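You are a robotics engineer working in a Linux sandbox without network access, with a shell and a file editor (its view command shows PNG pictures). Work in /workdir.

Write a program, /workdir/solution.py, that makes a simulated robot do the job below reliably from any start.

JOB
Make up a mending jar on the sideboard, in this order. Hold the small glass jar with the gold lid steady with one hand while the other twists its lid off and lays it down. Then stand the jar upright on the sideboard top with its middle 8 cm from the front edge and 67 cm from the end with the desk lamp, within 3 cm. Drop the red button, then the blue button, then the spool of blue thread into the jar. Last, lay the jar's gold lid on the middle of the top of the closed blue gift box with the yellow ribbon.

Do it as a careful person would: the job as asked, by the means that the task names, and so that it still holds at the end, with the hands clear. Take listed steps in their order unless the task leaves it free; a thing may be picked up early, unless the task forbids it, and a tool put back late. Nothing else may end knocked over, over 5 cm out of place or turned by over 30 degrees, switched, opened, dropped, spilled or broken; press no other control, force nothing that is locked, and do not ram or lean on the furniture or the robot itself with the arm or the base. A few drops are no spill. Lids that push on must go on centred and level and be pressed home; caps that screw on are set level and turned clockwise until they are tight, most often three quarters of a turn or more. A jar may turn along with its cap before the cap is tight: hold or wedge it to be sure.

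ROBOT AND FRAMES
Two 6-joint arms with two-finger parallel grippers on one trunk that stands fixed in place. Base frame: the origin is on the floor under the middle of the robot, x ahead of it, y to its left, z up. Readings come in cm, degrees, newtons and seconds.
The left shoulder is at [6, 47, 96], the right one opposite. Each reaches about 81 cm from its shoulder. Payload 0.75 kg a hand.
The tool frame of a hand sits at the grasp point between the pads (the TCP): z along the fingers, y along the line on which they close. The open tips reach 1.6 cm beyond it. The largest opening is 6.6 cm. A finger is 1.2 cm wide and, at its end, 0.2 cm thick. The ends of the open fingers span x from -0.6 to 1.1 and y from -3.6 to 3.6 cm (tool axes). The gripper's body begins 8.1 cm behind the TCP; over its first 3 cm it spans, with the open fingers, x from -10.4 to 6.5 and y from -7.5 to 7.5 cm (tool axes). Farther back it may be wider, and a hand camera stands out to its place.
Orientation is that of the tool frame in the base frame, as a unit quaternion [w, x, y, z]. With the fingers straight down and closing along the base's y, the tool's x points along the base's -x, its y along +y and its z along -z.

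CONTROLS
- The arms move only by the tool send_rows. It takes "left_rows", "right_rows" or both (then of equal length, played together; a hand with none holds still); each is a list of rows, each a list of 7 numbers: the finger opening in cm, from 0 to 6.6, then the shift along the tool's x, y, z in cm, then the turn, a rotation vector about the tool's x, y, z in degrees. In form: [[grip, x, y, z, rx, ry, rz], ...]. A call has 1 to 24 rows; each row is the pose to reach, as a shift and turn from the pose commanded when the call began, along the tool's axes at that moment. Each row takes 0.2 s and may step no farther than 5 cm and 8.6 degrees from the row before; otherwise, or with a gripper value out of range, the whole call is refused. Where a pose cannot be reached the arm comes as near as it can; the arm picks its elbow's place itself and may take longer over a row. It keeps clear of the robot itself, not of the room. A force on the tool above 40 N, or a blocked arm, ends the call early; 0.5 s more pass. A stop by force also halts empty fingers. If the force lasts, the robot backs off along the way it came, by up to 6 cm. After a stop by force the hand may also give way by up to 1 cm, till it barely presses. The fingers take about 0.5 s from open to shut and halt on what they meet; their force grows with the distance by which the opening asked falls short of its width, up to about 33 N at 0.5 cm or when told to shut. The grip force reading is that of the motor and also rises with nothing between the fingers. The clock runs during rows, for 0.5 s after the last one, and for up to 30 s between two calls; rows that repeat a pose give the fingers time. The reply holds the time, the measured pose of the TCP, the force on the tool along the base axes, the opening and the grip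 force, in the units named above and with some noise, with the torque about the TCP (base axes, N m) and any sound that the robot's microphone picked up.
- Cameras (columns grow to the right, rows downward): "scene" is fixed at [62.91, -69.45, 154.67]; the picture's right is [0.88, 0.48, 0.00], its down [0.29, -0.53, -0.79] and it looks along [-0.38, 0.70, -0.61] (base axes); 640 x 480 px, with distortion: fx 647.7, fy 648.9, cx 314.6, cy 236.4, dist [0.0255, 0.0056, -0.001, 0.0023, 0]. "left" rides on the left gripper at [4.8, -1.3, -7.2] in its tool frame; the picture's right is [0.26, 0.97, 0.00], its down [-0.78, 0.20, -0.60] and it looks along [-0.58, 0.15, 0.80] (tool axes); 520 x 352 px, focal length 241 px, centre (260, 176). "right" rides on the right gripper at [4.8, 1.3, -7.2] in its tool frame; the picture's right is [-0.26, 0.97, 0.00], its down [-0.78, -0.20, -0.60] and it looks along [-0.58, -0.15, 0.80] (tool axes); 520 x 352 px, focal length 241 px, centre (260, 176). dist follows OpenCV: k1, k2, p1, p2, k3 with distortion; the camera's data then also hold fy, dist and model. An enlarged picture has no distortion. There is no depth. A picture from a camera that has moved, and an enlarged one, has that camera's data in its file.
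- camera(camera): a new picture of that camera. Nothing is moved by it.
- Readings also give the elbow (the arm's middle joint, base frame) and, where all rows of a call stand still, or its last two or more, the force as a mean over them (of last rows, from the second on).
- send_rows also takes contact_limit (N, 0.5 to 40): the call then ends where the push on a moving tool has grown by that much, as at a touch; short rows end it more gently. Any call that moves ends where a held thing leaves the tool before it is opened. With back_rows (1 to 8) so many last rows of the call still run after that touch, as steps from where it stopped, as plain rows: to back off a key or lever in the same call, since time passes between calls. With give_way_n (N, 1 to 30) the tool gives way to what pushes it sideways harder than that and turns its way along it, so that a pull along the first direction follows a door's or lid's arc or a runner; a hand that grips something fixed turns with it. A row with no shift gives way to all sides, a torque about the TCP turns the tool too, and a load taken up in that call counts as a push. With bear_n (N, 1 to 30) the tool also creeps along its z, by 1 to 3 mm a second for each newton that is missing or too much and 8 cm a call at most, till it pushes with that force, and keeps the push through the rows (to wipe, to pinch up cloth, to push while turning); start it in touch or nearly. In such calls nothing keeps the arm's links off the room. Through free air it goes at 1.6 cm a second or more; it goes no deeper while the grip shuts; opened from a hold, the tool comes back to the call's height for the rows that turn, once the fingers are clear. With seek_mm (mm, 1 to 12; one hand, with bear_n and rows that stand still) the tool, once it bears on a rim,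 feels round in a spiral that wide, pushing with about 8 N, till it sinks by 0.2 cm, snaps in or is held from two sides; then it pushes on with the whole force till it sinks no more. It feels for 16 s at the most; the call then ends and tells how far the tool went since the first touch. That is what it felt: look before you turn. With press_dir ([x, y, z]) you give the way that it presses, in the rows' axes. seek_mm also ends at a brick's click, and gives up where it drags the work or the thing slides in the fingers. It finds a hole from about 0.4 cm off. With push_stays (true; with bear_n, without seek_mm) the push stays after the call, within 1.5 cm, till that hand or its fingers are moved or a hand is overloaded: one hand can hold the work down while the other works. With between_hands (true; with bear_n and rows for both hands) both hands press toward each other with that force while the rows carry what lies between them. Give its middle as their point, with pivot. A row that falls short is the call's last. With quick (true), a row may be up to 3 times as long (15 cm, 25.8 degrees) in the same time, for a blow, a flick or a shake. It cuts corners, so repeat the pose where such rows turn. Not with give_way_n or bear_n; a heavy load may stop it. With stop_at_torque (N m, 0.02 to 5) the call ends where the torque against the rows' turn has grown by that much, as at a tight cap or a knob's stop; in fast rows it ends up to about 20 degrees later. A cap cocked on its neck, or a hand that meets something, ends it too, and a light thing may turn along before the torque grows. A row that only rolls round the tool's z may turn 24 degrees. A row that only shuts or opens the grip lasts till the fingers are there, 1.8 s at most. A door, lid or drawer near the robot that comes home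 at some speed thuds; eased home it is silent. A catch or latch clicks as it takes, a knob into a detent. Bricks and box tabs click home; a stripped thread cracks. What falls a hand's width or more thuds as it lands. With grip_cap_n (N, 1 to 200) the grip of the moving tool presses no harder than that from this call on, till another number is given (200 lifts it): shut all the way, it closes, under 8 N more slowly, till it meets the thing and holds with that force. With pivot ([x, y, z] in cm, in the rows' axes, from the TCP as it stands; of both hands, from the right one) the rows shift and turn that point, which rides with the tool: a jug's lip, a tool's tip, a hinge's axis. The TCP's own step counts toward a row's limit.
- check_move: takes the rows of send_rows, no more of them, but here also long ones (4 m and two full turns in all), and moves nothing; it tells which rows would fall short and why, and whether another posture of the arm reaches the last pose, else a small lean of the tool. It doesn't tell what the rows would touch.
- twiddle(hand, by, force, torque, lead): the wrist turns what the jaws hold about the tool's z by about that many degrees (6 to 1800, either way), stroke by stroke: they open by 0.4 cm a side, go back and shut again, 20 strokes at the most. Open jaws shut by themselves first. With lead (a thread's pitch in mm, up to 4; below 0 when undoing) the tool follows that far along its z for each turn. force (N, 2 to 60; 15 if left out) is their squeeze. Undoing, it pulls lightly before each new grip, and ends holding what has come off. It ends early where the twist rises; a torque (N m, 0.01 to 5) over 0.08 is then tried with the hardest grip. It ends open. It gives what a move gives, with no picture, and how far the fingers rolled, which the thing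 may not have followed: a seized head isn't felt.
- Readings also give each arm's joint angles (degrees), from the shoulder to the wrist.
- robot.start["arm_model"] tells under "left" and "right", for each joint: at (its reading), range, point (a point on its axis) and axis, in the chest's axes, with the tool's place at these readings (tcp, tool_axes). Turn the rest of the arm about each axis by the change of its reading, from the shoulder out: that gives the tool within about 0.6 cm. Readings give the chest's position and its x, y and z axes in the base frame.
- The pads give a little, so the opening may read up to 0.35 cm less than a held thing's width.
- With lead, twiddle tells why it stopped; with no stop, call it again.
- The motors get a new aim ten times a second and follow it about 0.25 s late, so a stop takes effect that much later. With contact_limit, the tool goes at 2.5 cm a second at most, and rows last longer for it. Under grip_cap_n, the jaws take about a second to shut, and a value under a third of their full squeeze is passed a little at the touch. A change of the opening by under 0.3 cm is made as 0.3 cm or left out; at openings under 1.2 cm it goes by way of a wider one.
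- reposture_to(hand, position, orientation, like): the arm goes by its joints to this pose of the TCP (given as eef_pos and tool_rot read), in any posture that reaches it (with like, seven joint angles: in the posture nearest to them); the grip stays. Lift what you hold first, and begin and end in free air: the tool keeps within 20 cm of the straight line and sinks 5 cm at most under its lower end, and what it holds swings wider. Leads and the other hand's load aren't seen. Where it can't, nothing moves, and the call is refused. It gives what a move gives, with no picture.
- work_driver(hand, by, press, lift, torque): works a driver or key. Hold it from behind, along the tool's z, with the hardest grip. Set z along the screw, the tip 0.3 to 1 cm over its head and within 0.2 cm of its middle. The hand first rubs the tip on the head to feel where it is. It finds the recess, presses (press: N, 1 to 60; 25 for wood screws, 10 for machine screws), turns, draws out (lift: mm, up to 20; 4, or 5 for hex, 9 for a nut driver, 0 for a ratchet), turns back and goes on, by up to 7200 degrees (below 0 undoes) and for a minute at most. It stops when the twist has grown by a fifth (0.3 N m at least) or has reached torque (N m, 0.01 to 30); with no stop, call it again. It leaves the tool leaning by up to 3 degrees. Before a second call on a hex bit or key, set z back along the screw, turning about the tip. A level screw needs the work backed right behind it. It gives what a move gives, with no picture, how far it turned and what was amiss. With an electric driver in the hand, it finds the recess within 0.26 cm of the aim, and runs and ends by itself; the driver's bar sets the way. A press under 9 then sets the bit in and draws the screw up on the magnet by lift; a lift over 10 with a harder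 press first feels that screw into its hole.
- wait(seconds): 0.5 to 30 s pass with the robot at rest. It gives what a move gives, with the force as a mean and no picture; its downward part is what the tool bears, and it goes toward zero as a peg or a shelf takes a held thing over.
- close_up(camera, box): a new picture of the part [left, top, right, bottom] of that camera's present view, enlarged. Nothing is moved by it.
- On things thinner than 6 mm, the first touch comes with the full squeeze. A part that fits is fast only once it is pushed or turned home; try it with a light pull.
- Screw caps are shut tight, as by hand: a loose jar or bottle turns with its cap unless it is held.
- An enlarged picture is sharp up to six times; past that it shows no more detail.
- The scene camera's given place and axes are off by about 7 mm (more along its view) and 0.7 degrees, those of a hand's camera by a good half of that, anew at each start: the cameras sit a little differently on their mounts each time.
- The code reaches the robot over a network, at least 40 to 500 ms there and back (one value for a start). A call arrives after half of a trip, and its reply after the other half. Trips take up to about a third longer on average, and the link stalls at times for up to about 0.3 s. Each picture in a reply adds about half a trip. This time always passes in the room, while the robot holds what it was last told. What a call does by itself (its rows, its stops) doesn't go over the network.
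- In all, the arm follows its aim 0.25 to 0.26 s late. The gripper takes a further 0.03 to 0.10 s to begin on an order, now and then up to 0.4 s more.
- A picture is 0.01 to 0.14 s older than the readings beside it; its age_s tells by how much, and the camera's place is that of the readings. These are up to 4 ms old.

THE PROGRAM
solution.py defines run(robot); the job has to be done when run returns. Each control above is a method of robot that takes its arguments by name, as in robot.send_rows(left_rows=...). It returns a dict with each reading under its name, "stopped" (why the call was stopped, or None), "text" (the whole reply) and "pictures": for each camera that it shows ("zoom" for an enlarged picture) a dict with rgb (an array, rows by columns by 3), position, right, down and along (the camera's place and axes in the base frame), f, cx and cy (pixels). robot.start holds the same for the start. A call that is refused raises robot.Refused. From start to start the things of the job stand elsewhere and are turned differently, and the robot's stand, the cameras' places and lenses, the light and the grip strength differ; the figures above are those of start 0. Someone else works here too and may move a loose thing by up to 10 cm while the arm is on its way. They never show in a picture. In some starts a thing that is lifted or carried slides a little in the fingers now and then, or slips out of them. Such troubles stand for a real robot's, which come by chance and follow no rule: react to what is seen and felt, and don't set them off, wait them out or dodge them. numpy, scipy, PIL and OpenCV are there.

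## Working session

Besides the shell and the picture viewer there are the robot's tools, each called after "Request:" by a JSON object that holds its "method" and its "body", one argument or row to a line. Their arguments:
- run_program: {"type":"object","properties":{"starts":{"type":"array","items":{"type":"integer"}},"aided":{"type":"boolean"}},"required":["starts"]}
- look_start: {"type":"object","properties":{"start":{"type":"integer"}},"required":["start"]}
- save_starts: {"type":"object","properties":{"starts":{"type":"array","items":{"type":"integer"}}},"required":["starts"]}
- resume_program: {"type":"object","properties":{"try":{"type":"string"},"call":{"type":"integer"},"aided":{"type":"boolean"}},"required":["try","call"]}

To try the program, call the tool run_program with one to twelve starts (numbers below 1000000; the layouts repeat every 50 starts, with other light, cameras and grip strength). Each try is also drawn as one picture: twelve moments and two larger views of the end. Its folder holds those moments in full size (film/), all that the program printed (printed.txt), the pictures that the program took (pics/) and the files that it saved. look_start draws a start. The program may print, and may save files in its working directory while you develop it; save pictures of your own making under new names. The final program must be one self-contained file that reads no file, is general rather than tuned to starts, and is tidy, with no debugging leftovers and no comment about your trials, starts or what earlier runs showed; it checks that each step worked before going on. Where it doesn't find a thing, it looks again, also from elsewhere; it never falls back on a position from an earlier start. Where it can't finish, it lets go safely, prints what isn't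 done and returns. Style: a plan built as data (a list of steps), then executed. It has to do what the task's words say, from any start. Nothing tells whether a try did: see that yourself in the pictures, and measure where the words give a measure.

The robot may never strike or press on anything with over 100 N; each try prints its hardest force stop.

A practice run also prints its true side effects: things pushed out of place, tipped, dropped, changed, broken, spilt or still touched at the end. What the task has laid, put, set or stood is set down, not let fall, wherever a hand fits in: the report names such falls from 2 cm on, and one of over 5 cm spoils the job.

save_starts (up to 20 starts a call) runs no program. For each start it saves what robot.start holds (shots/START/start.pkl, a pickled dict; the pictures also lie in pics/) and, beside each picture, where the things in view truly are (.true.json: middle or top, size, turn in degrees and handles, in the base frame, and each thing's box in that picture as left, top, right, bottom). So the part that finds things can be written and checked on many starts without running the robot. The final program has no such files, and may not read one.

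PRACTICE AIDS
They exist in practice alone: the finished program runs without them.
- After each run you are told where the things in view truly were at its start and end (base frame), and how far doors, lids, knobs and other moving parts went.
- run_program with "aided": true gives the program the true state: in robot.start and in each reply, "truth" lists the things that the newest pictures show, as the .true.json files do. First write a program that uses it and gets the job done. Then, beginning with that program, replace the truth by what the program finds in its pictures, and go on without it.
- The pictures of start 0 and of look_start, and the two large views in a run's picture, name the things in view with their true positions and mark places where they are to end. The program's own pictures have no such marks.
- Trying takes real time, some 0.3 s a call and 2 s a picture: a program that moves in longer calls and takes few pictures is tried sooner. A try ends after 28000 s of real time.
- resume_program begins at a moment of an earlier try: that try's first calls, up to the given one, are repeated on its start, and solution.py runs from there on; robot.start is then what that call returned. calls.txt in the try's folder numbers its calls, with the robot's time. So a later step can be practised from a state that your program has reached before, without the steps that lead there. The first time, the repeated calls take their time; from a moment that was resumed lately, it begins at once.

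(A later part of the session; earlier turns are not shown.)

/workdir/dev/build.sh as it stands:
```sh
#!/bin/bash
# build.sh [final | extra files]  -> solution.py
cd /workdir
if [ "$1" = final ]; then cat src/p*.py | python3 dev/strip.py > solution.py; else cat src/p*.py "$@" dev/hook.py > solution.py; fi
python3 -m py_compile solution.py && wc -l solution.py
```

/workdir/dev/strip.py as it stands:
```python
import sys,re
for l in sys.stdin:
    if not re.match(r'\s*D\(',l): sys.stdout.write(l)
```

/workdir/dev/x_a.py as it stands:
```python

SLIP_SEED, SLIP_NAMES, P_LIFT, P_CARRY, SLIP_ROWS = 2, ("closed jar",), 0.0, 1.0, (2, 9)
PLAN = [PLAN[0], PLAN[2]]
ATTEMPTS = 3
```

```bash
cd /workdir; cat src/p7_hands.py
```

```text
# ---------------------------------------------------------------- keeping track of things

BUTTONS = ("red button", "blue button")
SMALL_THINGS = (*BUTTONS, "spool")
SURE, UNSURE = 0.5, 0.25  # shares of an outline that have to be found


def upright(pose):
    return pose[2, 2] > 0.95


def rests(name):
    """The poses in which a thing can come to rest, each with the height of what it rests on."""
    radius, height = CYLINDERS.get(name, (np.inf, 0))
    poses = [(np.eye(4), TOP_Z + level) for level in (0, CASH_H, GIFT_H, BOW_H)]
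    if height > radius:
        lying = pose_of((-SHAPES[name].middle[2], 0, radius), about_y(90))
        poses += [(pose_of(axes=about_z(yaw)) @ lying, level)
                  for yaw in range(0, 360, 15) for level in (TOP_Z, TOP_Z + GIFT_H)]
    return poses


def right_way_round(views, jar):
    """The pose of a lying closed jar, end for end if the dark gap under its lid is on the other side."""
    band = np.concatenate([ring(LID_R, COLLAR_Z + rise) for rise in (0.3, 0.45)])

    def light(pose):
        total = 0.0
        for view in views:
            camera = carry(inverse(pose), view.pose[:3, 3])
            facing = band[band[:, :2] @ camera[:2] > 0.6 * LID_R * norm(camera[:2])]
            total += sample(view.smooth[..., 0], view.project(carry(pose, facing))).mean()
        D('   light', round(total, 2))
        return total

    return min(jar, jar @ pose_of(2 * SHAPES["closed jar"].middle, about_y(180)), key=light)


class Watch(Workplace):
    """Knowing where things are, and finding them again."""

    def holder(self, name):
        return next((arm for arm in self.arms if arm.holds == name), None)

    @property
    def free_arms(self):
        return [arm for arm in self.arms if not arm.holds]

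    def where(self, name):
        """The pose of a thing, held or not; one that got lost is looked for first."""
        arm = self.holder(name)
        if arm:
            return arm.pose @ arm.held_at
        if name in self.astray:
            self.hunt(name)
        return self.things[name]

    def refit(self, views, name, pose):
        """A thing's pose fitted to its outline from a pose close by, and how well it fits."""
        rise = 0.4 if self.holder(name) else 0.2 * (pose[2, 3] > TOP_Z + BOW_H - 1)
        swing = 10 * (name == "gift box" or not upright(pose))
        return fit(views, SHAPES[name], pose, (0.6, 0.6, rise, 0, 0, swing), 0.7, self.hiders(name))

    def spot(self, view, name):
        """A thing's pose in a picture, at its known place or wherever it has been moved nearby."""
        known = self.where(name)
        pose, support = self.refit([view], name, known)
        if support < SURE and not self.holder(name):
            place, score = search([view], SHAPES[name], known[:3, 3], 13, self.hiders(name), known[:3, :3])
            if score > 0.55:
                found = self.refit([view], name, pose_of(place, known[:3, :3]))
                pose, support = found if found[1] > support + 0.1 else (pose, support)
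        return pose, support

    def observe(self, view, name):
        """The pose of a thing that has to show in this picture."""
        holder, (pose, support) = self.holder(name), self.spot(view, name)
        D('spot', name, pose[:3, 3], pose[:3, 3] - self.where(name)[:3, 3], round(support, 2), TRUTH(name))
        if support < UNSURE:
            if not holder:
                self.lose(name, pose[:3, 3])
            raise Trouble(f"the {name} is not where it was")
        if not holder:
            self.things[name] = pose
        elif gap(pose, self.where(name))[0] > 1.2:
            holder.held_at = inverse(holder.pose) @ pose
        return pose

    def notice_moves(self, *views):
        """Take in which things these pictures, or the scene camera, show at new places; returns them."""
        views, moves = (*views, self.look(self.scene)), []
        for name in [name for name in self.things if name in SHAPES and name != "cash box"]:
            pose, support = max((self.spot(view, name) for view in views), key=lambda each: each[1])
            if support > SURE and gap(pose, self.things[name])[0] > 1.3:
                D('MOVED', name, pose[:3, 3], self.things[name][:3, 3], TRUTH(name))
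                self.things[name] = pose
                moves.append(name)
        return moves

    def check_grasp(self, view):
        """See how the held thing sits in the fingers; it may have slid or tipped."""
        arm, shape = view.owner, SHAPES[view.owner.holds]
        leeway = (0.5, 0.1, 0.4, 0, 8.0 * (shape.height > 1), 0)
        sinking = np.arange(0.7, 0.55 * shape.height, 0.7)[:, None] * view.tool[2, :3] * [-1, 0, -1]
        slides = [(0, 0, 0), (0.6, 0, 0), (-0.6, 0, 0), (0, 0, -0.5), *sinking]
        pose, support = fit([view], shape, view.tool @ arm.held_at, leeway, 0.2, frame=view.tool)
        for slid in slides:
            found = fit([view], shape, view.tool @ shifted(arm.held_at, slid), leeway, 0.7, frame=view.tool)
            pose, support = found if found[1] > support + 0.08 else (pose, support)
            if support > SURE:
                break
        D('grasp', arm.holds, (inverse(view.tool) @ pose)[:3, 3] - arm.held_at[:3, 3], gap(pose, view.tool @ arm.held_at)[1].round(1), round(support, 2), pose[:3, 3], TRUTH(arm.holds))
        if support > UNSURE:
            arm.held_at = inverse(view.tool) @ pose

    def glances(self, place):
        """Pictures of a place from one side after another, by the free hands."""
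        for arm in sorted(self.free_arms, key=lambda arm: norm(place - arm.shoulder)):
            arm.grip = OPEN
            if not arm.other.holds:
                self.park(arm.other)
            for swing, lean, roll in ((0, 0, 0), (35, 20, 0), (-40, 10, 60)):
                with suppress(Trouble):
                    yield self.view_of(arm, place, arm.sign * swing, lean, arm.sign * roll, TOP_Z + 26)

    def hunt(self, name):
        """Find a thing that has fallen or been moved, whichever way up it is."""
        last = np.r_[self.astray[name][:2], TOP_Z]
        for arm in self.free_arms:
            self.park(arm)
        overview = self.look(self.scene)
        for aside in (0, -22, 22):
            place, views = last + (0, aside, 0), [overview]
            glances = self.glances(place)
            while more := list(islice(glances, 3)):
                views += more
                pose = self.recognise(views, name, place)
                if pose is not None:
                    self.things[name] = pose
                    del self.astray[name]
                    self.notice_moves(*views[1:])
                    box, support = self.refit(views, "gift box", self.things["gift box"])
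                    if support > SURE:  # a fall may have jolted it
                        self.things["gift box"] = box
                    return
        raise Trouble(f"the {name} is nowhere to be seen")

    def recognise(self, views, name, middle):
        """The pose of a thing at rest near a place, on the top or on another thing; None if none shows."""
        shape, hiders, solids = SHAPES[name], self.hiders(name), self.standing()
        if shape.colour == "goldish" and "gift box" in self.things:
            hiders.append(carry(self.things["gift box"], block(*BOW)))
        guesses = []
        for rest, level in rests(name):
            axes, foot = rest[:3, :3], rest[:3, 3]
            place, score = search(views, shape, np.r_[middle[:2], level] + foot, 24, hiders, axes)
            under = np.r_[(place + axes[:, 2] * shape.height / 2)[:2], level]
            if level == TOP_Z or abs(min(solid.distance(under) for solid in solids)) < 1:
                guesses.append((score, pose_of(place, axes)))

        def rated(pose):
            return [trace(view, shape, pose, 0.1, hiders).support(pose) for view in views], pose

        likely = sorted(guesses, key=lambda each: -each[0])[:6]
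        supports, pose = max((rated(self.refit(views, name, guess)[0]) for _, guess in likely),
                             key=lambda each: sum(each[0]))
        D('  level', name, pose[:3, 3], pose[:3, 2], np.array(supports))
        centre = pose_of(carry(pose, shape.middle))
        leaning = rated(fit(views, shape, pose, (1, 1, 1, 25, 25, 25), 1.0, hiders, centre)[0])
        D('  leaning', name, leaning[1][:3, 3], leaning[1][:3, 2], np.array(leaning[0]))
        if sum(leaning[0]) > sum(supports) + 0.3:
            supports, pose = leaning
        if name == "closed jar" and not upright(pose):
            pose = right_way_round(views, pose)
        D('recognise', name, pose[:3, 3], pose[:3, 2], np.array(supports), TRUTH(name))
        return pose if sum(supports) > 0.9 and max(supports) > SURE else None


# ---------------------------------------------------------------- handling things

@dataclass
class Grip:
    """How a thing is taken: between which heights over its foot, and how the hand may stand."""
    low: float
    high: float
    width: float
    openings: tuple
    leans: tuple = tuple(range(-56, 57, 4))

    def poses(self, thing, lean, step):
        """Tool poses all round a thing, `step` degrees apart, with the pads' middle on its axis."""
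        axes = pointing(0, lean)
        pad = PAD @ axes.T
        lowest = pad[:, 2].min()
        x, y, _ = pad[pad[:, 2] < lowest + self.high - self.low].mean(0)
        tool = pose_of((-x, -y, self.low - lowest), axes)
        return [spun(thing, heading) @ tool for heading in range(0, 360, step)]


PAD = np.array([(TIP_X + side * (TIP_HALF + 0.28 * depth), 0, TIP_Z - depth)
                for depth in np.linspace(0, 2.2, 23) for side in np.linspace(-1, 1, 9)])
BUTTON_GRIP = Grip(0.0, BUTTON_H, 2 * BUTTON_R, (4.4, 3.6))
GRIPS = {"red button": BUTTON_GRIP, "blue button": BUTTON_GRIP,
         "spool": Grip(2.9, SPOOL_H, 2 * SPOOL_R, (4.4, 3.6)),
         "lid": Grip(0.3, LID_H, 2 * LID_R, (OPEN, 6.0)),
         "jar": Grip(2.8, 4.2, 2 * JAR_R, (OPEN,)),
         "closed jar": Grip(2.8, 4.2, 2 * JAR_R, (OPEN,))}
STEADYING_GRIP = Grip(1.6, 4.2, 2 * JAR_R, (OPEN,), leans=(-85,))
ENOUGH_ROOM, TIGHT, LEAST_ROOM = 1.6, 0.4, 0.1
AWKWARD = 1.4  # a cost above which an easier way is looked for
FAR_LOOK, NEAR_LOOK = 7.0, 2.5


@dataclass
class Stance:
    """A pose of a hand at a thing, and the direction in which the hand comes and goes."""
    arm: Arm
    pose: np.ndarray
    openings: tuple  # of the fingers, open and on the thing
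    room: float = 0.0
    cost: float = 0.0
    way_out: np.ndarray = None

    @property
    def merit(self):
        return min(self.room, ENOUGH_ROOM) - self.cost

    def out(self, distance):
        return shifted(self.pose, distance * self.way_out)


def room_of(stance):
    return stance.room if stance else -np.inf


def stances_at(arm, options, openings, solids, near=None, least_room=LEAST_ROOM):
    """Those of the (pose, cost) options that the hand reaches and has room at."""
    tips = finger_slices(openings[0])[:, 0].reshape(-1, 3)
    options = [(pose, cost + arm.strain(pose, near)) for pose, cost in options]
    options = [(pose, cost) for pose, cost in options
               if cost < np.inf and carry(pose, tips)[:, 2].min() > TOP_Z - 0.3]
    rooms = clearance([pose for pose, _ in options], hand_points(arm, *openings), solids) if options else []
    return [Stance(arm, pose, openings, room, cost)
            for (pose, cost), room in zip(options, rooms) if room > least_room]


def best_stance(stances, solids):
    """The best of these stances, given its best way out; None if none has a free one."""
    best = None
    for stance in sorted(stances, key=lambda each: -each.merit)[:150]:
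        if best and best.merit >= stance.merit:
            break
        points, back = hand_points(stance.arm, stance.openings[0]), -stance.pose[:3, 2]
        ways = [(0, back), (0.05, UP), (0.02, back + UP), (0.15, back * [2.5, 2.5, 1])]
        sideways = back[2] < 0.3  # such a hand has another one over it when it lets go
        for cost, way in ways[:1] if sideways and stance.arm.holds else ways:
            option = replace(stance, way_out=way / norm(way), cost=stance.cost + cost)
            poses = [option.out(distance) for distance in (0.7, 1.5, 2.5, 4, 5.5, FAR_LOOK)]
            option.room = min(stance.room, clearance(poses, points, solids).min())
            if (option.room > LEAST_ROOM and (best is None or option.merit > best.merit)
                    and stance.arm.strain(poses[-1]) < np.inf):
                best = option
    return best


def levelled(arm, goal):
    """The tool pose that has the held thing upright at a goal, turned as it is now."""
    axes = (arm.pose @ arm.held_at)[:3, :3]
    return pose_of(goal[:3, 3], turn(np.degrees(np.cross(axes[:, 2], UP))) @ axes) @ inverse(arm.held_at)


class Hands(Watch):
    """Picking things up and putting them down. Goals are (pose of the thing, cost) pairs."""

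    def obstacles(self, name):
        """What a hand at a thing has to keep clear of; idle hands are got out of the way."""
        solids = self.standing(but=name)
        for arm in self.arms:
            if arm.holds not in (None, name):
                solids += hand_solids(arm) + load_solids(arm, arm.pose)
        return solids

    def plan_grasp(self, name, goals, arms, start=None, grip=None, foreseen=()):
        """The best stance from which to take a thing and bring it to one of the goals, or None."""
        start, grip = self.where(name) if start is None else start, grip or GRIPS[name]
        there, giver = [*self.obstacles(name), *foreseen], self.holder(name)
        here = there + (hand_solids(giver) if giver else [])
        stances = []
        for arm, lean in product(arms, grip.leans):
            options = [(pose, cost) for goal, cost in goals for pose in grip.poses(goal, lean, 20)]
            ends = stances_at(arm, options, grip.openings[-1:], there)
            if ends:
                end = max(ends, key=lambda each: each.merit)
                onward = ENOUGH_ROOM - end.merit + 0.004 * abs(lean)
                for narrower, opening in enumerate(grip.openings):
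                    options = [(pose, onward + 0.2 * narrower) for pose in grip.poses(start, lean, 5)]
                    stances += stances_at(arm, options, (opening, grip.width), here, arm.posture(end.pose))
        return best_stance(stances, here)

    def plan_release(self, arm, goals, opening):
        """The best stance that has the held thing at one of the goals, or None."""
        solids, tool = self.obstacles(arm.holds), inverse(arm.held_at)
        options = [(spun(goal, heading) @ tool, cost) for goal, cost in goals for heading in range(0, 360, 10)]
        return best_stance(stances_at(arm, options, (opening,), solids, arm.true_joints), solids)

    def free_spots(self, name, keep_off, spacing=1.0):
        """Goals on the bare top with room for a thing, away from a point, the best first."""
        places = self.places[::4, ::4].reshape(-1, 3)
        room = cv2.distanceTransform((self.bare > 0.5).astype(np.uint8), cv2.DIST_L2, 5) * MAP_STEP
        room = np.minimum(room[::4, ::4].ravel(), np.minimum(places[:, 0], TOP_DEPTH - places[:, 0]) - 1.5)
        places = carry(self.things["corner"], places)
        for solid in self.standing(but=name):
            room = np.minimum(room, solid.distance(places + 0.2 * UP))
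        room = np.minimum(room, norm((places - keep_off)[:, :2]) - JAR_R - 2) - CYLINDERS[name][0]
        costs = 0.3 * np.maximum(3 - room, 0) + 0.02 * norm(places - self.where(name)[:3, 3])
        free, spots = room > 0.8, []
        for k in np.argsort(costs):
            if free[k]:
                spots.append((pose_of(places[k]), costs[k]))
                free &= norm(places - places[k]) > spacing
        return spots

    def plan_touch(self, name, off_middle=0):
        """The best stance with the shut fingertips on top of a button, or None."""
        solids, top = self.obstacles(name), self.where(name)[:3, 3] + BUTTON_H * UP + off_middle
        tips, chance = finger_slices(0)[:, 0].reshape(-1, 3), np.random.default_rng(0)

        def onto_button(pose):
            corners = carry(pose, tips)
            off = corners[corners[:, 2].argmin()] - top
            return shifted(pose, off * [1, 1, 0] * 0.3 / max(norm(off[:2]), 0.3) - off)

        poses = [pose_of(top, pointing(*posture))
                 for posture in product(range(0, 360, 12), range(5, 60, 10), range(0, 360, 20))]
        for spread in (1, 0.6, 0.3, 0.3, 0):
            options = [(onto_button(pose), 0) for pose in poses]
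            stances = [stance for arm in self.free_arms
                       for stance in stances_at(arm, options, (0,), solids, least_room=-3)]
            poses = [moved(stance.pose, spread * change * np.array([0.4, 0.4, 0, 7, 7, 7]))
                     for stance in sorted(stances, key=lambda each: -each.merit)[:20]
                     for change in [0, *chance.normal(size=(24, 6))]]
        return best_stance(stances, solids)

    def can_drag(self, stance, name, shift):
        """Whether a button, and the hand on it, have room all along a shift."""
        solids, steps = self.obstacles(name), np.linspace(0.2, 1, 9)[:, None] * shift
        poses = [shifted(stance.pose, step) for step in steps]
        way = self.where(name)[:3, 3] + steps + BUTTON_H * UP
        return (all(stance.arm.strain(pose) < np.inf for pose in poses)
                and all(solid.distance(way).min() > BUTTON_R + 0.2 for solid in solids)
                and clearance(poses, hand_points(stance.arm, 0), solids).min() > min(stance.room, 1) - 0.2)

    def drag(self, stance, name, shift):
        """Slide a button over the top under the shut fingertips."""
        arm, seen = stance.arm, self.close_in(stance, name)
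        arm.touch_down(stance.pose)
        pressed = shifted(arm.pose, -0.6 * UP)
        arm.follow(arm.line(arm.solve(pressed), shifted(pressed, shift), 0.5) or [])
        D('dragged', arm.pose[:3, 3] - pressed[:3, 3], shift, stance.room, stance.pose[2, :3])
        self.things[name] = shifted(seen, (arm.pose - pressed)[:3, 3] * [1, 1, 0])
        self.let_go(arm, 0, stance.way_out)
        self.observe(self.look(arm), name)

    def close_in(self, stance, name):
        """Bring the hand close to a thing, moving the stance to where its camera sees the thing."""
        arm, planned = stance.arm, self.where(name)
        if not arm.other.holds:
            self.park(arm.other)
        arm.grip = stance.openings[0]
        self.travel(arm, stance.out(FAR_LOOK))
        seen = planned
        for distance in (FAR_LOOK, NEAR_LOOK):
            arm.settle(stance.out(distance), within=0.12 * distance)
            view = self.look(arm)
            try:
                before, seen = seen, self.observe(view, name)
                if gap(seen, planned)[0] > 1.5:
                    raise Trouble(f"the {name} has been moved")
                if distance == FAR_LOOK and (moves := self.notice_moves(view)):
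                    raise Trouble(f"the {moves[0]} has been moved")
            except Trouble:
                arm.move(stance.out(FAR_LOOK))
                raise
            stance.pose = seen @ inverse(before) @ stance.pose
        return seen

    def pick(self, stance, name):
        """Take a thing from where it stands, or from the other hand; returns the hand that has it."""
        if stance is None:
            raise Trouble(f"no hand can get at the {name}")
        D('pick', name, stance and (stance.arm.side, stance.pose[:3, 3], np.degrees(np.arccos(-stance.pose[2, 2])).round(), stance.openings[0], round(stance.room, 1), round(stance.cost, 2), stance.way_out))
        arm, giver, seen = stance.arm, self.holder(name), self.close_in(stance, name)
        if name in BUTTONS:
            arm.touch_down(stance.pose)
        else:
            arm.settle(stance.pose, 0.7)
        held_at = inverse(arm.pose) @ seen
        held_at[1, 3] = 0
        width = arm.set_grip(0)
        D('width', width, arm.pose[:3, 3] - stance.pose[:3, 3])
        if not -0.6 < width - stance.openings[-1] < 0.3:
            self.let_go(arm, stance.openings[0], stance.way_out)
            raise Trouble(f"the fingers have missed the {name}")
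        self.things.pop(name, None)
        arm.holds, arm.held_at, arm.held_width = name, held_at, width
        if giver:
            self.let_go(giver, OPEN, -giver.pose[:3, 2])
            self.park(giver)
        else:
            self.lift(arm, stance.pose)
        self.check_grasp(self.look(arm))
        return arm

    def let_go(self, arm, opening, way_out):
        arm.holds = None
        arm.set_grip(opening)
        start = arm.pose
        arm.move(shifted(start, NEAR_LOOK * way_out), 0.8)
        arm.move(arm.drawn_in(shifted(start, FAR_LOOK * way_out), 58))

    def hover(self, arm, goals, opening, height):
        """Bring the held thing over the best of the goals; returns the stance and that goal's pose."""
        stance = self.plan_release(arm, goals, opening)
        D('release', arm.holds, stance and (stance.pose[:3, 3], round(stance.room, 1), round(stance.cost, 2), stance.way_out))
        if stance is None:
            raise Trouble(f"the {arm.side} hand cannot bring the {arm.holds} where it has to go")
        if not arm.other.holds:
            self.park(arm.other)
        self.travel(arm, shifted(stance.pose, height * UP))
        arm.settle(shifted(stance.pose, height * UP), within=0.4)
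        return stance, stance.pose @ arm.held_at

    def set_down(self, arm, goals):
        """Set the held thing down at the best of the goals."""
        name = arm.holds
        opening = min(GRIPS[name].width + 1.2, OPEN)
        stance, goal = self.hover(arm, goals, opening, 2.0)
        view = self.look(arm)
        self.check_grasp(view)
        if moves := self.notice_moves(view):
            raise Trouble(f"the {moves[0]} has been moved")
        arm.touch_down(levelled(arm, goal))
        self.things[name] = pose_of(np.r_[self.where(name)[:2, 3], goal[2, 3]])
        self.let_go(arm, opening, stance.way_out)
        self.observe(self.look(arm), name)
```

```bash
cd /workdir; cat src/p8_plan.py; cat dev/hook.py
```

```text
# ---------------------------------------------------------------- the job

JAR_FROM_FRONT, JAR_FROM_END, JAR_TOLERANCE = 8.0, 67.0, 3.0
STROKE, THREAD_RISE = 290, 0.5  # one twist of the wrist, and how far the lid rises in it


class Job(Hands):
    """The steps of the job. Each may be begun again after a trouble."""

    lid_is_loose = False

    @property
    def jar_spot(self):
        return carry(self.things["corner"], (JAR_FROM_FRONT, -JAR_FROM_END, 0))

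    @property
    def bow(self):
        return shifted(self.where("gift box"), BOW_H * UP)

    def twisting_pose(self, jar):
        """The right hand's pose on the lid of a closed jar, at the start of a stroke."""
        tilt = turn(np.degrees(np.cross(UP, jar[:3, 2])))
        axes = tilt @ pointing(self.right.heading_to(jar[:3, 3]), 0, STROKE / 2)
        return pose_of(carry(jar, UP * (CLOSED_JAR_H - LID_H + 0.25 + TIP_Z)), axes)

    def stations(self):
        """Places low over the top at which the right hand can twist the lid, with their costs."""
        corner, options = self.things["corner"], []
        for depth in (6, 9, 12):
            for height in (11, 13, 15):
                for along in np.arange(0, 40, 2.0):
                    jar = corner @ pose_of((depth, -JAR_FROM_END - along, height))
                    if self.right.stretch(backed(self.twisting_pose(jar), 5)) < 56.5:
                        options.append((jar, 0.03 * along + 0.05 * height - 0.06 * depth))
                        break
        return options

    def survey(self):
        """Calibrate both arms and find the sideboard's corner and all that stands on the top."""
        views, middle = self.look_round()
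        self.find_things(views, middle)
        self.map_top(views)
        for name in list(self.astray):
            self.hunt(name)

    def stands_at(self, name, place, tolerance):
        """Whether a thing stands upright on its own at a place."""
        pose = self.where(name)
        return not self.holder(name) and upright(pose) and norm(pose[:3, 3] - place) < tolerance

    def over_jar(self, name, jar):
        """The goal from which a thing is let into a jar."""
        return [(shifted(jar, UP * (JAR_H + 1.6 - GRIPS[name].low)), 0)]

    def plan_ahead(self, name, goals, arms, start=None):
        """The best stance from which to take a thing while the jar stands on its spot, or None."""
        jar = [] if "jar" in name else solids_of("jar", pose_of(self.jar_spot))
        return self.plan_grasp(name, goals, arms, start, foreseen=jar)

    def free_small_things(self):
        """Move those of the small things that the jar would shut in once it stands on its spot."""
        for arm in self.arms:
            if arm.holds:
                self.put_aside(arm.holds)
        for name in SMALL_THINGS:
            goals = self.over_jar(name, pose_of(self.jar_spot))
            later = room_of(self.plan_ahead(name, goals, self.arms))
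            D('ahead', name, round(later, 2))
            if later < 1.5 * TIGHT and room_of(self.plan_grasp(name, goals, self.arms)) > later + TIGHT:
                self.relay(name, goals, self.arms, np.inf)

    def fetch(self, name, goals, arms=None):
        """Get a thing into a hand that can take it to a goal, by way of a handier spot if need be."""
        holder = self.holder(name)
        if holder in (arms or self.arms):
            if self.plan_release(holder, goals, GRIPS[name].openings[-1]):
                return holder
            self.put_aside(name)
        arms = arms or self.free_arms
        for moves_left in range(6, -1, -1):
            stance = self.plan_grasp(name, goals, arms)
            room, cost = room_of(stance), stance.cost if stance else np.inf
            if not moves_left or not (
                    name in BUTTONS and room < TIGHT and self.slide_clear(name, goals, room)
                    or name in self.things and cost > AWKWARD and self.relay(name, goals, arms, cost)):
                break
        return self.pick(stance, name)

    def handy_spots(self, name, goals, arms, spots):
        """Those of the spots from which one of these hands easily takes a thing to a goal."""
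        for spot in islice(spots, 15):
            onward = self.plan_ahead(name, goals, arms, spot)
            if room_of(onward) > 2 * TIGHT and onward.cost < AWKWARD:
                yield spot

    def slide_clear(self, name, goals, room):
        """Drag a button out of a place that leaves the open fingers only that much room."""
        stance, start = self.plan_touch(name), self.where(name)[:3, 3]
        D('touch plan', stance and (stance.arm.side, stance.pose[:3, 2], stance.room, stance.cost), room)
        if stance and stance.room > room + TIGHT:
            spots = sorted((spot for spot, _ in self.free_spots(name, self.jar_spot, 2)),
                           key=lambda spot: norm(spot[:3, 3] - start))[:60]
            spots = (spot for spot in spots if self.can_drag(stance, name, spot[:3, 3] - start))
            for spot in self.handy_spots(name, goals, self.free_arms, spots):
                shift = spot[:3, 3] - start
                behind = self.plan_touch(name, -0.6 * shift / norm(shift))  # the tips may slip
                self.drag(behind if behind and self.can_drag(behind, name, shift) else stance, name, shift)
                return True
        return False

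    def relay(self, name, goals, arms, direct_cost):
        """Move a thing to a spot from which one of these hands can take it to a goal."""
        start = self.where(name)[:3, 3]
        spots = [spot for spot, _ in self.free_spots(name, self.jar_spot, 3)
                 if any(arm.covers(spot[:3, 3]) for arm in arms)
                 and any(arm.covers(spot[:3, 3]) and arm.covers(start) for arm in self.free_arms)]
        spots.sort(key=lambda spot: max(norm(spot[:3, 3] - arm.shoulder) for arm in self.arms))
        for spot in self.handy_spots(name, goals, arms, spots):
            stance = self.plan_grasp(name, [(spot, 0)], self.free_arms)
            if stance and stance.cost < direct_cost - 0.3:
                self.set_down(self.pick(stance, name), [(spot, 0)])
                return True
        return False

    def jar_sits_well(self):
        """Whether the left hand has the closed jar by its body, squarely and clear of the lid."""
        hand = inverse(self.left.held_at)
        return self.left.holds == "closed jar" and hand[2, 3] < 3.5 and abs(hand[2, 2] + 0.1) < 0.22

    def hold_jar(self):
        """Take the closed jar from the side and hold it where the other hand gets at its lid."""
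        name, stations, left = "closed jar", self.stations(), self.left

        def steadying():
            return None if left.holds else self.plan_grasp(name, stations, [left], grip=STEADYING_GRIP)

        if not self.jar_sits_well():
            if self.right.holds:
                self.put_aside(name)
            if not (steadying() or self.stands_at(name, self.bow[:3, 3], 2.5)):
                self.set_down(self.fetch(name, [(self.bow, 0)], [left]), [(self.bow, 0)])
            if not steadying():
                self.hover(self.fetch(name, stations, [self.right]), stations, OPEN, 0)
            self.pick(steadying(), name)
        if self.jar_sits_well():
            self.hover(left, stations, OPEN, 0)
            self.check_grasp(self.look(left))
        if not self.jar_sits_well():
            raise Trouble("the jar has slid in the fingers")

    def twist_lid_off(self):
        left, right = self.left, self.right
        if self.holder("jar") or "jar" in self.things or "jar" in self.astray:
            return
        if not self.jar_sits_well():
            self.hold_jar()
        jar = self.where("closed jar")
        stance = Stance(right, self.twisting_pose(jar), (OPEN,), way_out=jar[:3, 2])
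        jar = self.close_in(stance, "closed jar")
        try:
            right.settle(stance.pose, 0.7)
            lid_at = inverse(right.pose) @ jar @ pose_of(UP * (CLOSED_JAR_H - LID_H))
            width = right.set_grip(0)
            if abs(width - 2 * LID_R) > 0.4:
                raise Trouble("the fingers have missed the lid")
            if not self.lid_is_loose:
                right.roll(-STROKE, THREAD_RISE)
            self.try_lid()
        except Trouble:
            self.let_go(right, OPEN, stance.way_out)
            raise
        left.holds = "jar"
        right.holds, right.held_at, right.held_width = "lid", lid_at, width
        right.settle(backed(right.pose, 2), within=0.5)
        self.check_grasp(self.look(right))

    def try_lid(self):
        """Pull lightly at the lid and feel whether the jar stays behind."""
        start, jar = self.right.pose, self.left.pose
        self.right.move(backed(start, 1.8), 0.3)
        D('apart', (self.right.pose - start)[2, 3], (self.left.pose - jar)[2, 3])
        self.lid_is_loose = (self.right.pose - start)[2, 3] - (self.left.pose - jar)[2, 3] > 0.8
        if not self.lid_is_loose:
            self.right.move(start, 0.5)
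            raise Trouble("the lid is still on")

    def spare_spots(self, name, arms):
        """Goals on the top within reach of one of these hands, clear of where the jar is to stand."""
        return [(spot, cost) for spot, cost in self.free_spots(name, self.jar_spot, 1.5)
                if any(arm.covers(spot[:3, 3]) for arm in arms)][:60]

    def put_aside(self, name):
        arm = self.holder(name) or self.fetch(name, self.spare_spots(name, self.free_arms)[:6])
        self.set_down(arm, self.spare_spots(name, [arm]))

    def lay_lid_down(self):
        left, right = self.left, self.right
        self.twist_lid_off()
        if right.holds:
            stance = self.plan_release(right, self.spare_spots("lid", [right]), OPEN)
            if left.holds and (stance is None or stance.room < 2 * TIGHT):
                right.move(right.drawn_in(shifted(right.pose, 3 * UP), 57.5))
                asides = [(pose_of(self.jar_spot + (0, 2, height)), 0.05 * height) for height in range(11, 24, 2)]
                self.hover(left, asides, OPEN, 0)
            self.put_aside("lid")
        self.where("lid")

    def stand_jar(self):
        spot = self.jar_spot
        if self.stands_at("jar", spot, JAR_TOLERANCE - 0.8):
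            return
        loose = [name for name in (*SMALL_THINGS, "lid") if name in self.things]
        for name in loose:
            if norm((self.things[name][:3, 3] - spot)[:2]) < JAR_R + CYLINDERS[name][0] + 0.3:
                self.put_aside(name)
        others = [solid for name in loose for solid in solids_of(name, self.things[name])]
        places = [spot, *(spot + ring(1.0, 0, 6))]
        rooms = [min([3.0] + [solid.distance(place) - JAR_R for solid in others]) for place in places]
        goals = [(pose_of(place), 0.4 * norm(place - spot) - 0.5 * room) for place, room in zip(places, rooms) if room > 0.2]
        self.set_down(self.fetch("jar", goals, [self.right] if self.left.holds else None), goals)
        if not self.stands_at("jar", spot, JAR_TOLERANCE - 0.8):
            raise Trouble("the jar is not on its spot")

    def shows_in_jar(self, view, name):
        """Whether a picture shows a thing's colour where it would lie in the jar."""
        heights, least = ((3.5, 5.0), 0.06) if name == "spool" else ((0.7, 1.5), 0.015)  # it may be on edge
        points = np.concatenate([ring(radius, z) for radius in np.arange(0.3, 2.2, 0.3) for z in heights])
        pixels = view.project(carry(self.observe(view, "jar"), points))
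        share = sample(view.colours[SHAPES[name].marks[0][0]], pixels).mean()
        D('in jar', name, round(share, 3))
        return share > least

    def lies_in_jar(self, name, *views):
        """Whether a thing shows in the jar, in these pictures or in others taken from above."""
        views = chain(views, islice(self.glances(self.where("jar")[:3, 3]), 3))
        return any(self.shows_in_jar(view, name) for view in views)

    def drop_in_jar(self, name):
        if name not in self.astray or not self.lies_in_jar(name):
            arm = self.release_over_jar(name)
            if not self.lies_in_jar(name, self.look(arm)):
                raise Trouble(f"the {name} does not show in the jar")
        self.stand_jar()
        del self.astray[name]

    def release_over_jar(self, name):
        """Hold a thing in the jar's mouth, as low as the fingers go, and let it go."""
        grip, before = GRIPS[name], self.where("jar")
        goals = self.over_jar(name, before)
        arm = self.fetch(name, goals)
        stance, _ = self.hover(arm, goals, grip.openings[-1], grip.low)
        view = self.look(arm)
        self.check_grasp(view)
        jar = self.observe(view, "jar")
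        if gap(jar, before)[0] > 1.5:
            raise Trouble("the jar has been moved")
        target = levelled(arm, shifted(jar, UP * JAR_H))
        tips = carry(target, finger_slices(arm.width)[:, 0])[..., 2].min()
        arm.settle(shifted(target, 0.8 * UP), 0.7)
        arm.settle(shifted(target, UP * (jar[2, 3] + JAR_H + 0.4 - tips)), 0.7)
        self.lose(name, jar[:3, 3])
        self.let_go(arm, grip.openings[-1] + 0.4, stance.way_out)
        return arm

    def lay_lid_on_box(self):
        goal = self.bow
        if not self.stands_at("lid", goal[:3, 3], 1.2):
            self.set_down(self.fetch("lid", [(goal, 0)]), [(goal, 0)])
        if not self.stands_at("lid", goal[:3, 3], 1.2):
            raise Trouble("the lid is not on the middle of the box")

    def withdraw(self):
        """Draw the hands clear; what has been moved from its place meanwhile is put back."""
        self.stand_jar()
        self.lay_lid_on_box()
        for arm in self.arms:
            self.park(arm)
        if moves := self.notice_moves():
            raise Trouble(f"the {moves[0]} has been moved")

    def take_stock(self):
        """After a trouble, see what the hands hold and how; a lid may have fallen back onto its jar."""
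        for arm in self.arms:
            if arm.holds:
                view = self.look(arm)
                if arm.holds == "jar" and "lid" in self.astray:
                    top = carry(self.where("jar"), ring(1.5, CLOSED_JAR_H))
                    if sample(view.colours["gold or glare"], view.project(top)).mean() > 0.7:
                        arm.holds = "closed jar"
                        del self.astray["lid"]
                self.check_grasp(view)

    def give_up(self):
        """Set down what the hands still hold and draw them clear."""
        for arm in (self.right, self.left) * 2:
            with suppress(Trouble, self.robot.Refused):
                if arm.holds:
                    self.set_down(arm, self.spare_spots(arm.holds, [arm]) + [(self.bow, 3)])
            with suppress(Trouble, self.robot.Refused):
                if not arm.holds:
                    self.park(arm)


PLAN = [
    ("survey the sideboard", Job.survey, ()),
    ("see that the small things can be got at", Job.free_small_things, ()),
    ("hold the jar steady", Job.hold_jar, ()),
    ("twist its lid off", Job.twist_lid_off, ()),
    ("lay the lid down", Job.lay_lid_down, ()),
    ("stand the jar on its spot", Job.stand_jar, ()),
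    ("drop the red button into the jar", Job.drop_in_jar, ("red button",)),
    ("drop the blue button into the jar", Job.drop_in_jar, ("blue button",)),
    ("drop the spool into the jar", Job.drop_in_jar, ("spool",)),
    ("lay the lid on the gift box", Job.lay_lid_on_box, ()),
    ("draw the hands clear", Job.withdraw, ()),
]
ATTEMPTS = 7


def execute(job, plan):
    for done, (what, step, arguments) in enumerate(plan):
        for attempt in range(ATTEMPTS):
            try:
                D('==', what, SNAP(job, what))
                if attempt:
                    job.take_stock()
                step(job, *arguments)
                break
            except (Trouble, job.robot.Refused) as trouble:
                print(f"{what}: {trouble}")
                D('TROUBLE', trouble, len(job.robot.log))
        else:
            job.give_up()
            print("Not done:", "; ".join(what for what, _, _ in plan[done:]))
            return


def run(robot):
    execute(Job(robot), PLAN)


# ---- DEV ONLY
import pickle as _pickle, time as _time, traceback as _tb
np.set_printoptions(precision=2, suppress=True, linewidth=200)
class _Rec:
    def __init__(s, robot):
        s._r = robot; s.start = robot.start; s.Refused = robot.Refused; s.log = []; s.truth = {}
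        s._note(robot.start)
    def _note(s, r):
        for t in r.get('truth') or []:
            s.truth.setdefault(t['name'], []).append(t)
    def __getattr__(s, name):
        f = getattr(s._r, name)
        def g(**kw):
            r = f(**kw); s.log.append((name, kw, r)); s._note(r)
            if r.get('stopped'): D('STOP', len(s.log), name, r['stopped'])
            return r
        return g
_LINES = []
def D(*a):
    _LINES.append(' '.join(str(x) for x in a))
_run = run
def run(robot):
    rec = _Rec(robot); t = _time.process_time()
    globals()['REC'] = rec
    try:
        _run(rec)
    except Exception:
        D(_tb.format_exc()); print(_tb.format_exc()[-200:])
    finally:
        D('cpu', round(_time.process_time() - t), 'calls', len(rec.log))
        open('dbg.txt', 'w').write('\n'.join(_LINES) + '\n')
        _pickle.dump((robot.start, rec.log), open('rec.pkl', 'wb')); _pickle.dump(_SNAPS, open('snaps.pkl', 'wb'))
def TRUTH(name):
    key = {'red button': 'coat button', 'blue button': 'coat button', 'spool': 'thread spool', 'lid': 'small honey jar lid', 'jar': 'small honey jar', 'closed jar': 'small honey jar', 'gift box': 'gift box'}[name]
    for _, _, r in REC.log[::-1]:
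        if r.get('pictures'):
            return [(t['centre'][:2], t['foot_top_z'][0], t['tilt']) for t in r.get('truth') or [] if t['name'] == key]

_SNAPS = []
def SNAP(job, what):
    import copy
    arms = {a.side: {k: v for k, v in a.__dict__.items() if k not in ('robot', 'other', 'errors', 'on_slip')} for a in (job.left, job.right)}
    rest = {k: v for k, v in job.__dict__.items() if k not in ('robot', 'left', 'right', 'scene', 'places')}
    if rest['bare'] is not None: rest['bare'] = rest['bare'].astype(np.float16)
    _SNAPS.append(copy.deepcopy((what, len(REC.log) + globals().get('CALL0', 0), arms, job.scene.mount, rest)))
    return _SNAPS[-1][1]
```

```bash
cd /workdir; sed -i 's/^ATTEMPTS = 3/ATTEMPTS = 5/' dev/x_a.py; dev/build.sh dev/x_a.py dev/x_slip.py; grep -n -E "touch plan|dragged|spot red|touch |==" runs/030_start114/dbg.txt | head -70 | cut -c1-190
```

```text
1999 solution.py
1:== survey the sideboard 0
26:== see that the small things can be got at 42
30:== hold the jar steady 42
46:== twist its lid off 60
59:== lay the lid down 80
68:   touch 0.35 [ 0.15  0.05 -0.09]
70:== stand the jar on its spot 96
89:   touch 0.35 [ 0.06  0.11 -0.09]
91:== drop the red button into the jar 130
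92:touch plan ('left', array([-0.2 , -0.75, -0.63]), np.float64(0.6180039142329745), np.float64(0.6153455713259517)) -inf
96:spot red button [55.39  8.77 80.  ] [0.04 0.22 0.  ] 0.89 [([55.0, 8.8], 80.0, 0), ([31.7, -14.2], 80.0, 0)]
99:spot red button [55.43  8.72 80.  ] [ 0.04 -0.04  0.  ] 0.46 [([55.0, 8.8], 80.0, 0), ([31.7, -14.2], 80.0, 0)]
102:   touch 0.35 [ 0.   -0.11 -0.  ]
103:dragged [-0.47 12.03 -0.08] [-0.08 12.53  0.  ] 0.3333643695594075 [ 0.51 -0.61 -0.61]
104:spot red button [55.27  9.68 80.  ] [  0.32 -11.07   0.  ] 0.59 [([54.9, 9.2], 80.0, 0), ([31.7, -14.2], 80.0, 0)]
105:touch plan ('left', array([-0.25, -0.7 , -0.67]), np.float64(1.099238230342092), np.float64(0.8721733936647531)) -inf
108:spot red button [55.4   9.43 80.  ] [ 0.13 -0.25  0.  ] 0.64 [([54.9, 9.2], 80.0, 0), ([31.7, -14.2], 80.0, 0)]
110:spot red button [55.43  9.43 80.  ] [0.03 0.01 0.  ] 0.45 [([54.9, 9.2], 80.0, 0), ([31.7, -14.2], 80.0, 0)]
112:   touch 0.35 [-0.05  0.01 -0.18]
113:   touch 0.75 [ 0.17 -0.2  -0.19]
114:dragged [ 1.4  11.42  0.07] [ 2.02 12.38  0.  ] 1.099238230342092 [-0.43  0.6  -0.67]
115:spot red button [55.26  9.91 80.  ] [ -1.57 -10.94   0.  ] 0.61 [([54.7, 9.4], 80.0, 0), ([31.7, -14.2], 80.0, 0)]
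116:touch plan ('left', array([-0.27, -0.73, -0.63]), np.float64(1.1845037169729804), np.float64(0.8613766092699864)) -inf
121:== drop the red button into the jar 173
122:touch plan ('left', array([-0.27, -0.73, -0.63]), np.float64(1.1845037169729804), np.float64(0.8613766092699864)) -inf
124:spot red button [55.15  9.25 80.  ] [-0.11 -0.66  0.  ] 0.46 [([54.7, 9.4], 80.0, 0), ([31.7, -14.2], 80.0, 0)]
126:spot red button [55.12  9.24 80.  ] [-0.02 -0.01  0.  ] 0.26 [([54.7, 9.4], 80.0, 0), ([31.7, -14.2], 80.0, 0)]
129:   touch 0.35 [-0.02 -0.14 -0.16]
130:   touch 0.75 [ 0.05 -0.19 -0.19]
131:dragged [-0.53 10.31  0.1 ] [ 0.02 11.17  0.  ] 0.6270646494640486 [ 0.53 -0.57 -0.63]
132:spot red button [55.    9.84 80.  ] [ 0.41 -9.72  0.  ] 0.73 [([54.6, 9.7], 80.0, 0), ([31.7, -14.2], 80.0, 0)]
133:touch plan ('left', array([-0.27, -0.72, -0.65]), np.float64(1.1194656482259662), np.float64(0.8632089825064893)) -inf
135:spot red button [55.13  9.72 80.  ] [ 0.13 -0.12  0.  ] 0.42 [([54.6, 9.7], 80.0, 0), ([31.7, -14.2], 80.0, 0)]
137:spot red button [55.4   9.49 80.  ] [ 0.27 -0.23  0.  ] 0.32 [([54.6, 9.7], 80.0, 0), ([31.7, -14.2], 80.0, 0)]
139:   touch 0.35 [ 0.2  -0.06 -0.09]
140:dragged [ 1.95 11.75 -0.01] [ 2.28 12.21  0.  ] 1.1194656482259662 [-0.47  0.6  -0.65]
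141:spot red button [55.21 10.71 80.  ] [ -2.14 -10.53   0.  ] 0.29 [([54.6, 9.8], 80.0, 0), ([31.7, -14.2], 80.0, 0)]
142:touch plan ('left', array([-0.28, -0.73, -0.62]), np.float64(1.3842416145906329), np.float64(0.8626950929670342)) -inf
144:spot red button [55.11  9.96 80.  ] [-0.1  -0.75  0.  ] 0.49 [([54.6, 9.8], 80.0, 0), ([31.7, -14.2], 80.0, 0)]
146:spot red button [55.15 10.1  80.  ] [0.04 0.14 0.  ] 0.35 [([54.6, 9.8], 80.0, 0), ([31.7, -14.2], 80.0, 0)]
150:   touch 0.35 [-0.07 -0.02 -0.16]
151:   touch 0.75 [ 0.11 -0.16 -0.22]
152:dragged [1.7  6.51 0.08] [2.03 7.34 0.  ] 1.2130782673459954 [-0.53  0.6  -0.6 ]
153:spot red button [55.17 10.45 80.  ] [-1.68 -6.16  0.  ] 0.43 [([54.6, 9.8], 80.0, 0), ([31.7, -14.2], 80.0, 0)]
154:touch plan ('left', array([-0.27, -0.74, -0.62]), np.float64(1.339228645355672), np.float64(0.8604010200779146)) -inf
156:spot red button [55.14  9.88 80.  ] [-0.03 -0.57  0.  ] 0.32 [([54.6, 9.8], 80.0, 0), ([31.7, -14.2], 80.0, 0)]
158:spot red button [55.21 10.03 80.  ] [0.07 0.15 0.  ] 0.37 [([54.6, 9.8], 80.0, 0), ([31.7, -14.2], 80.0, 0)]
160:   touch 0.35 [ 0.03 -0.1  -0.18]
161:   touch 0.75 [ 0.15 -0.15 -0.19]
162:dragged [-0.36  9.86  0.05] [ 0.1  10.63  0.  ] 1.339228645355672 [-0.52  0.59 -0.62]
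163:spot red button [55.13 11.14 80.  ] [ 0.28 -8.75  0.  ] 0.38 [([54.6, 10.4], 80.0, 0), ([31.7, -14.2], 80.0, 0)]
164:touch plan ('left', array([-0.27, -0.7 , -0.66]), np.float64(1.4006574643753398), np.float64(0.8515505401436787)) -inf
166:spot red button [55.03 10.42 80.  ] [-0.1  -0.72  0.  ] 0.6 [([54.6, 10.4], 80.0, 0), ([31.7, -14.2], 80.0, 0)]
168:spot red button [55.08 10.58 80.  ] [0.05 0.16 0.  ] 0.47 [([54.6, 10.4], 80.0, 0), ([31.7, -14.2], 80.0, 0)]
173:   touch 0.35 [ 0.08 -0.01 -0.19]
174:   touch 0.75 [ 0.02 -0.04 -0.2 ]
175:dragged [1.68 6.21 0.09] [2.11 6.91 0.  ] 1.2531870288088216 [-0.46  0.62 -0.64]
176:spot red button [55.13 10.36 80.  ] [-1.63 -6.43  0.  ] 0.3 [([54.6, 10.4], 80.0, 0), ([31.7, -14.2], 80.0, 0)]
177:touch plan ('left', array([-0.27, -0.75, -0.6 ]), np.float64(1.2803692570941507), np.float64(0.8631011637755961)) -inf
179:spot red button [55.11 10.66 80.  ] [-0.02  0.3   0.  ] 0.49 [([54.6, 10.4], 80.0, 0), ([31.7, -14.2], 80.0, 0)]
181:spot red button [55.16 10.86 80.  ] [0.05 0.2  0.  ] 0.39 [([54.6, 10.4], 80.0, 0), ([31.7, -14.2], 80.0, 0)]
183:   touch 0.35 [ 0.04 -0.07 -0.02]
184:dragged [-0.1  10.28 -0.02] [ 0.15 10.72  0.  ] 1.2803692570941507 [-0.53  0.6  -0.6 ]
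185:spot red button [55.06 21.15 80.  ] [0. 0. 0.] 0.0 [([54.5, 10.7], 80.0, 0), ([31.7, -14.2], 80.0, 0)]
187:== drop the red button into the jar 283
204:touch plan ('left', array([-0.27, -0.72, -0.63]), np.float64(1.2272018531948845), np.float64(0.8560641602061889)) -inf
206:spot red button [55.07 10.78 80.  ] [0.09 0.27 0.  ] 0.51 [([54.5, 10.7], 80.0, 0), ([31.7, -14.2], 80.0, 0)]
208:spot red button [55.08 10.7  80.  ] [ 0.01 -0.08  0.  ] 0.29 [([54.5, 10.7], 80.0, 0), ([31.7, -14.2], 80.0, 0)]
211:   touch 0.35 [-0.01 -0.1  -0.18]
212:   touch 0.75 [ 0.17 -0.19 -0.18]
```

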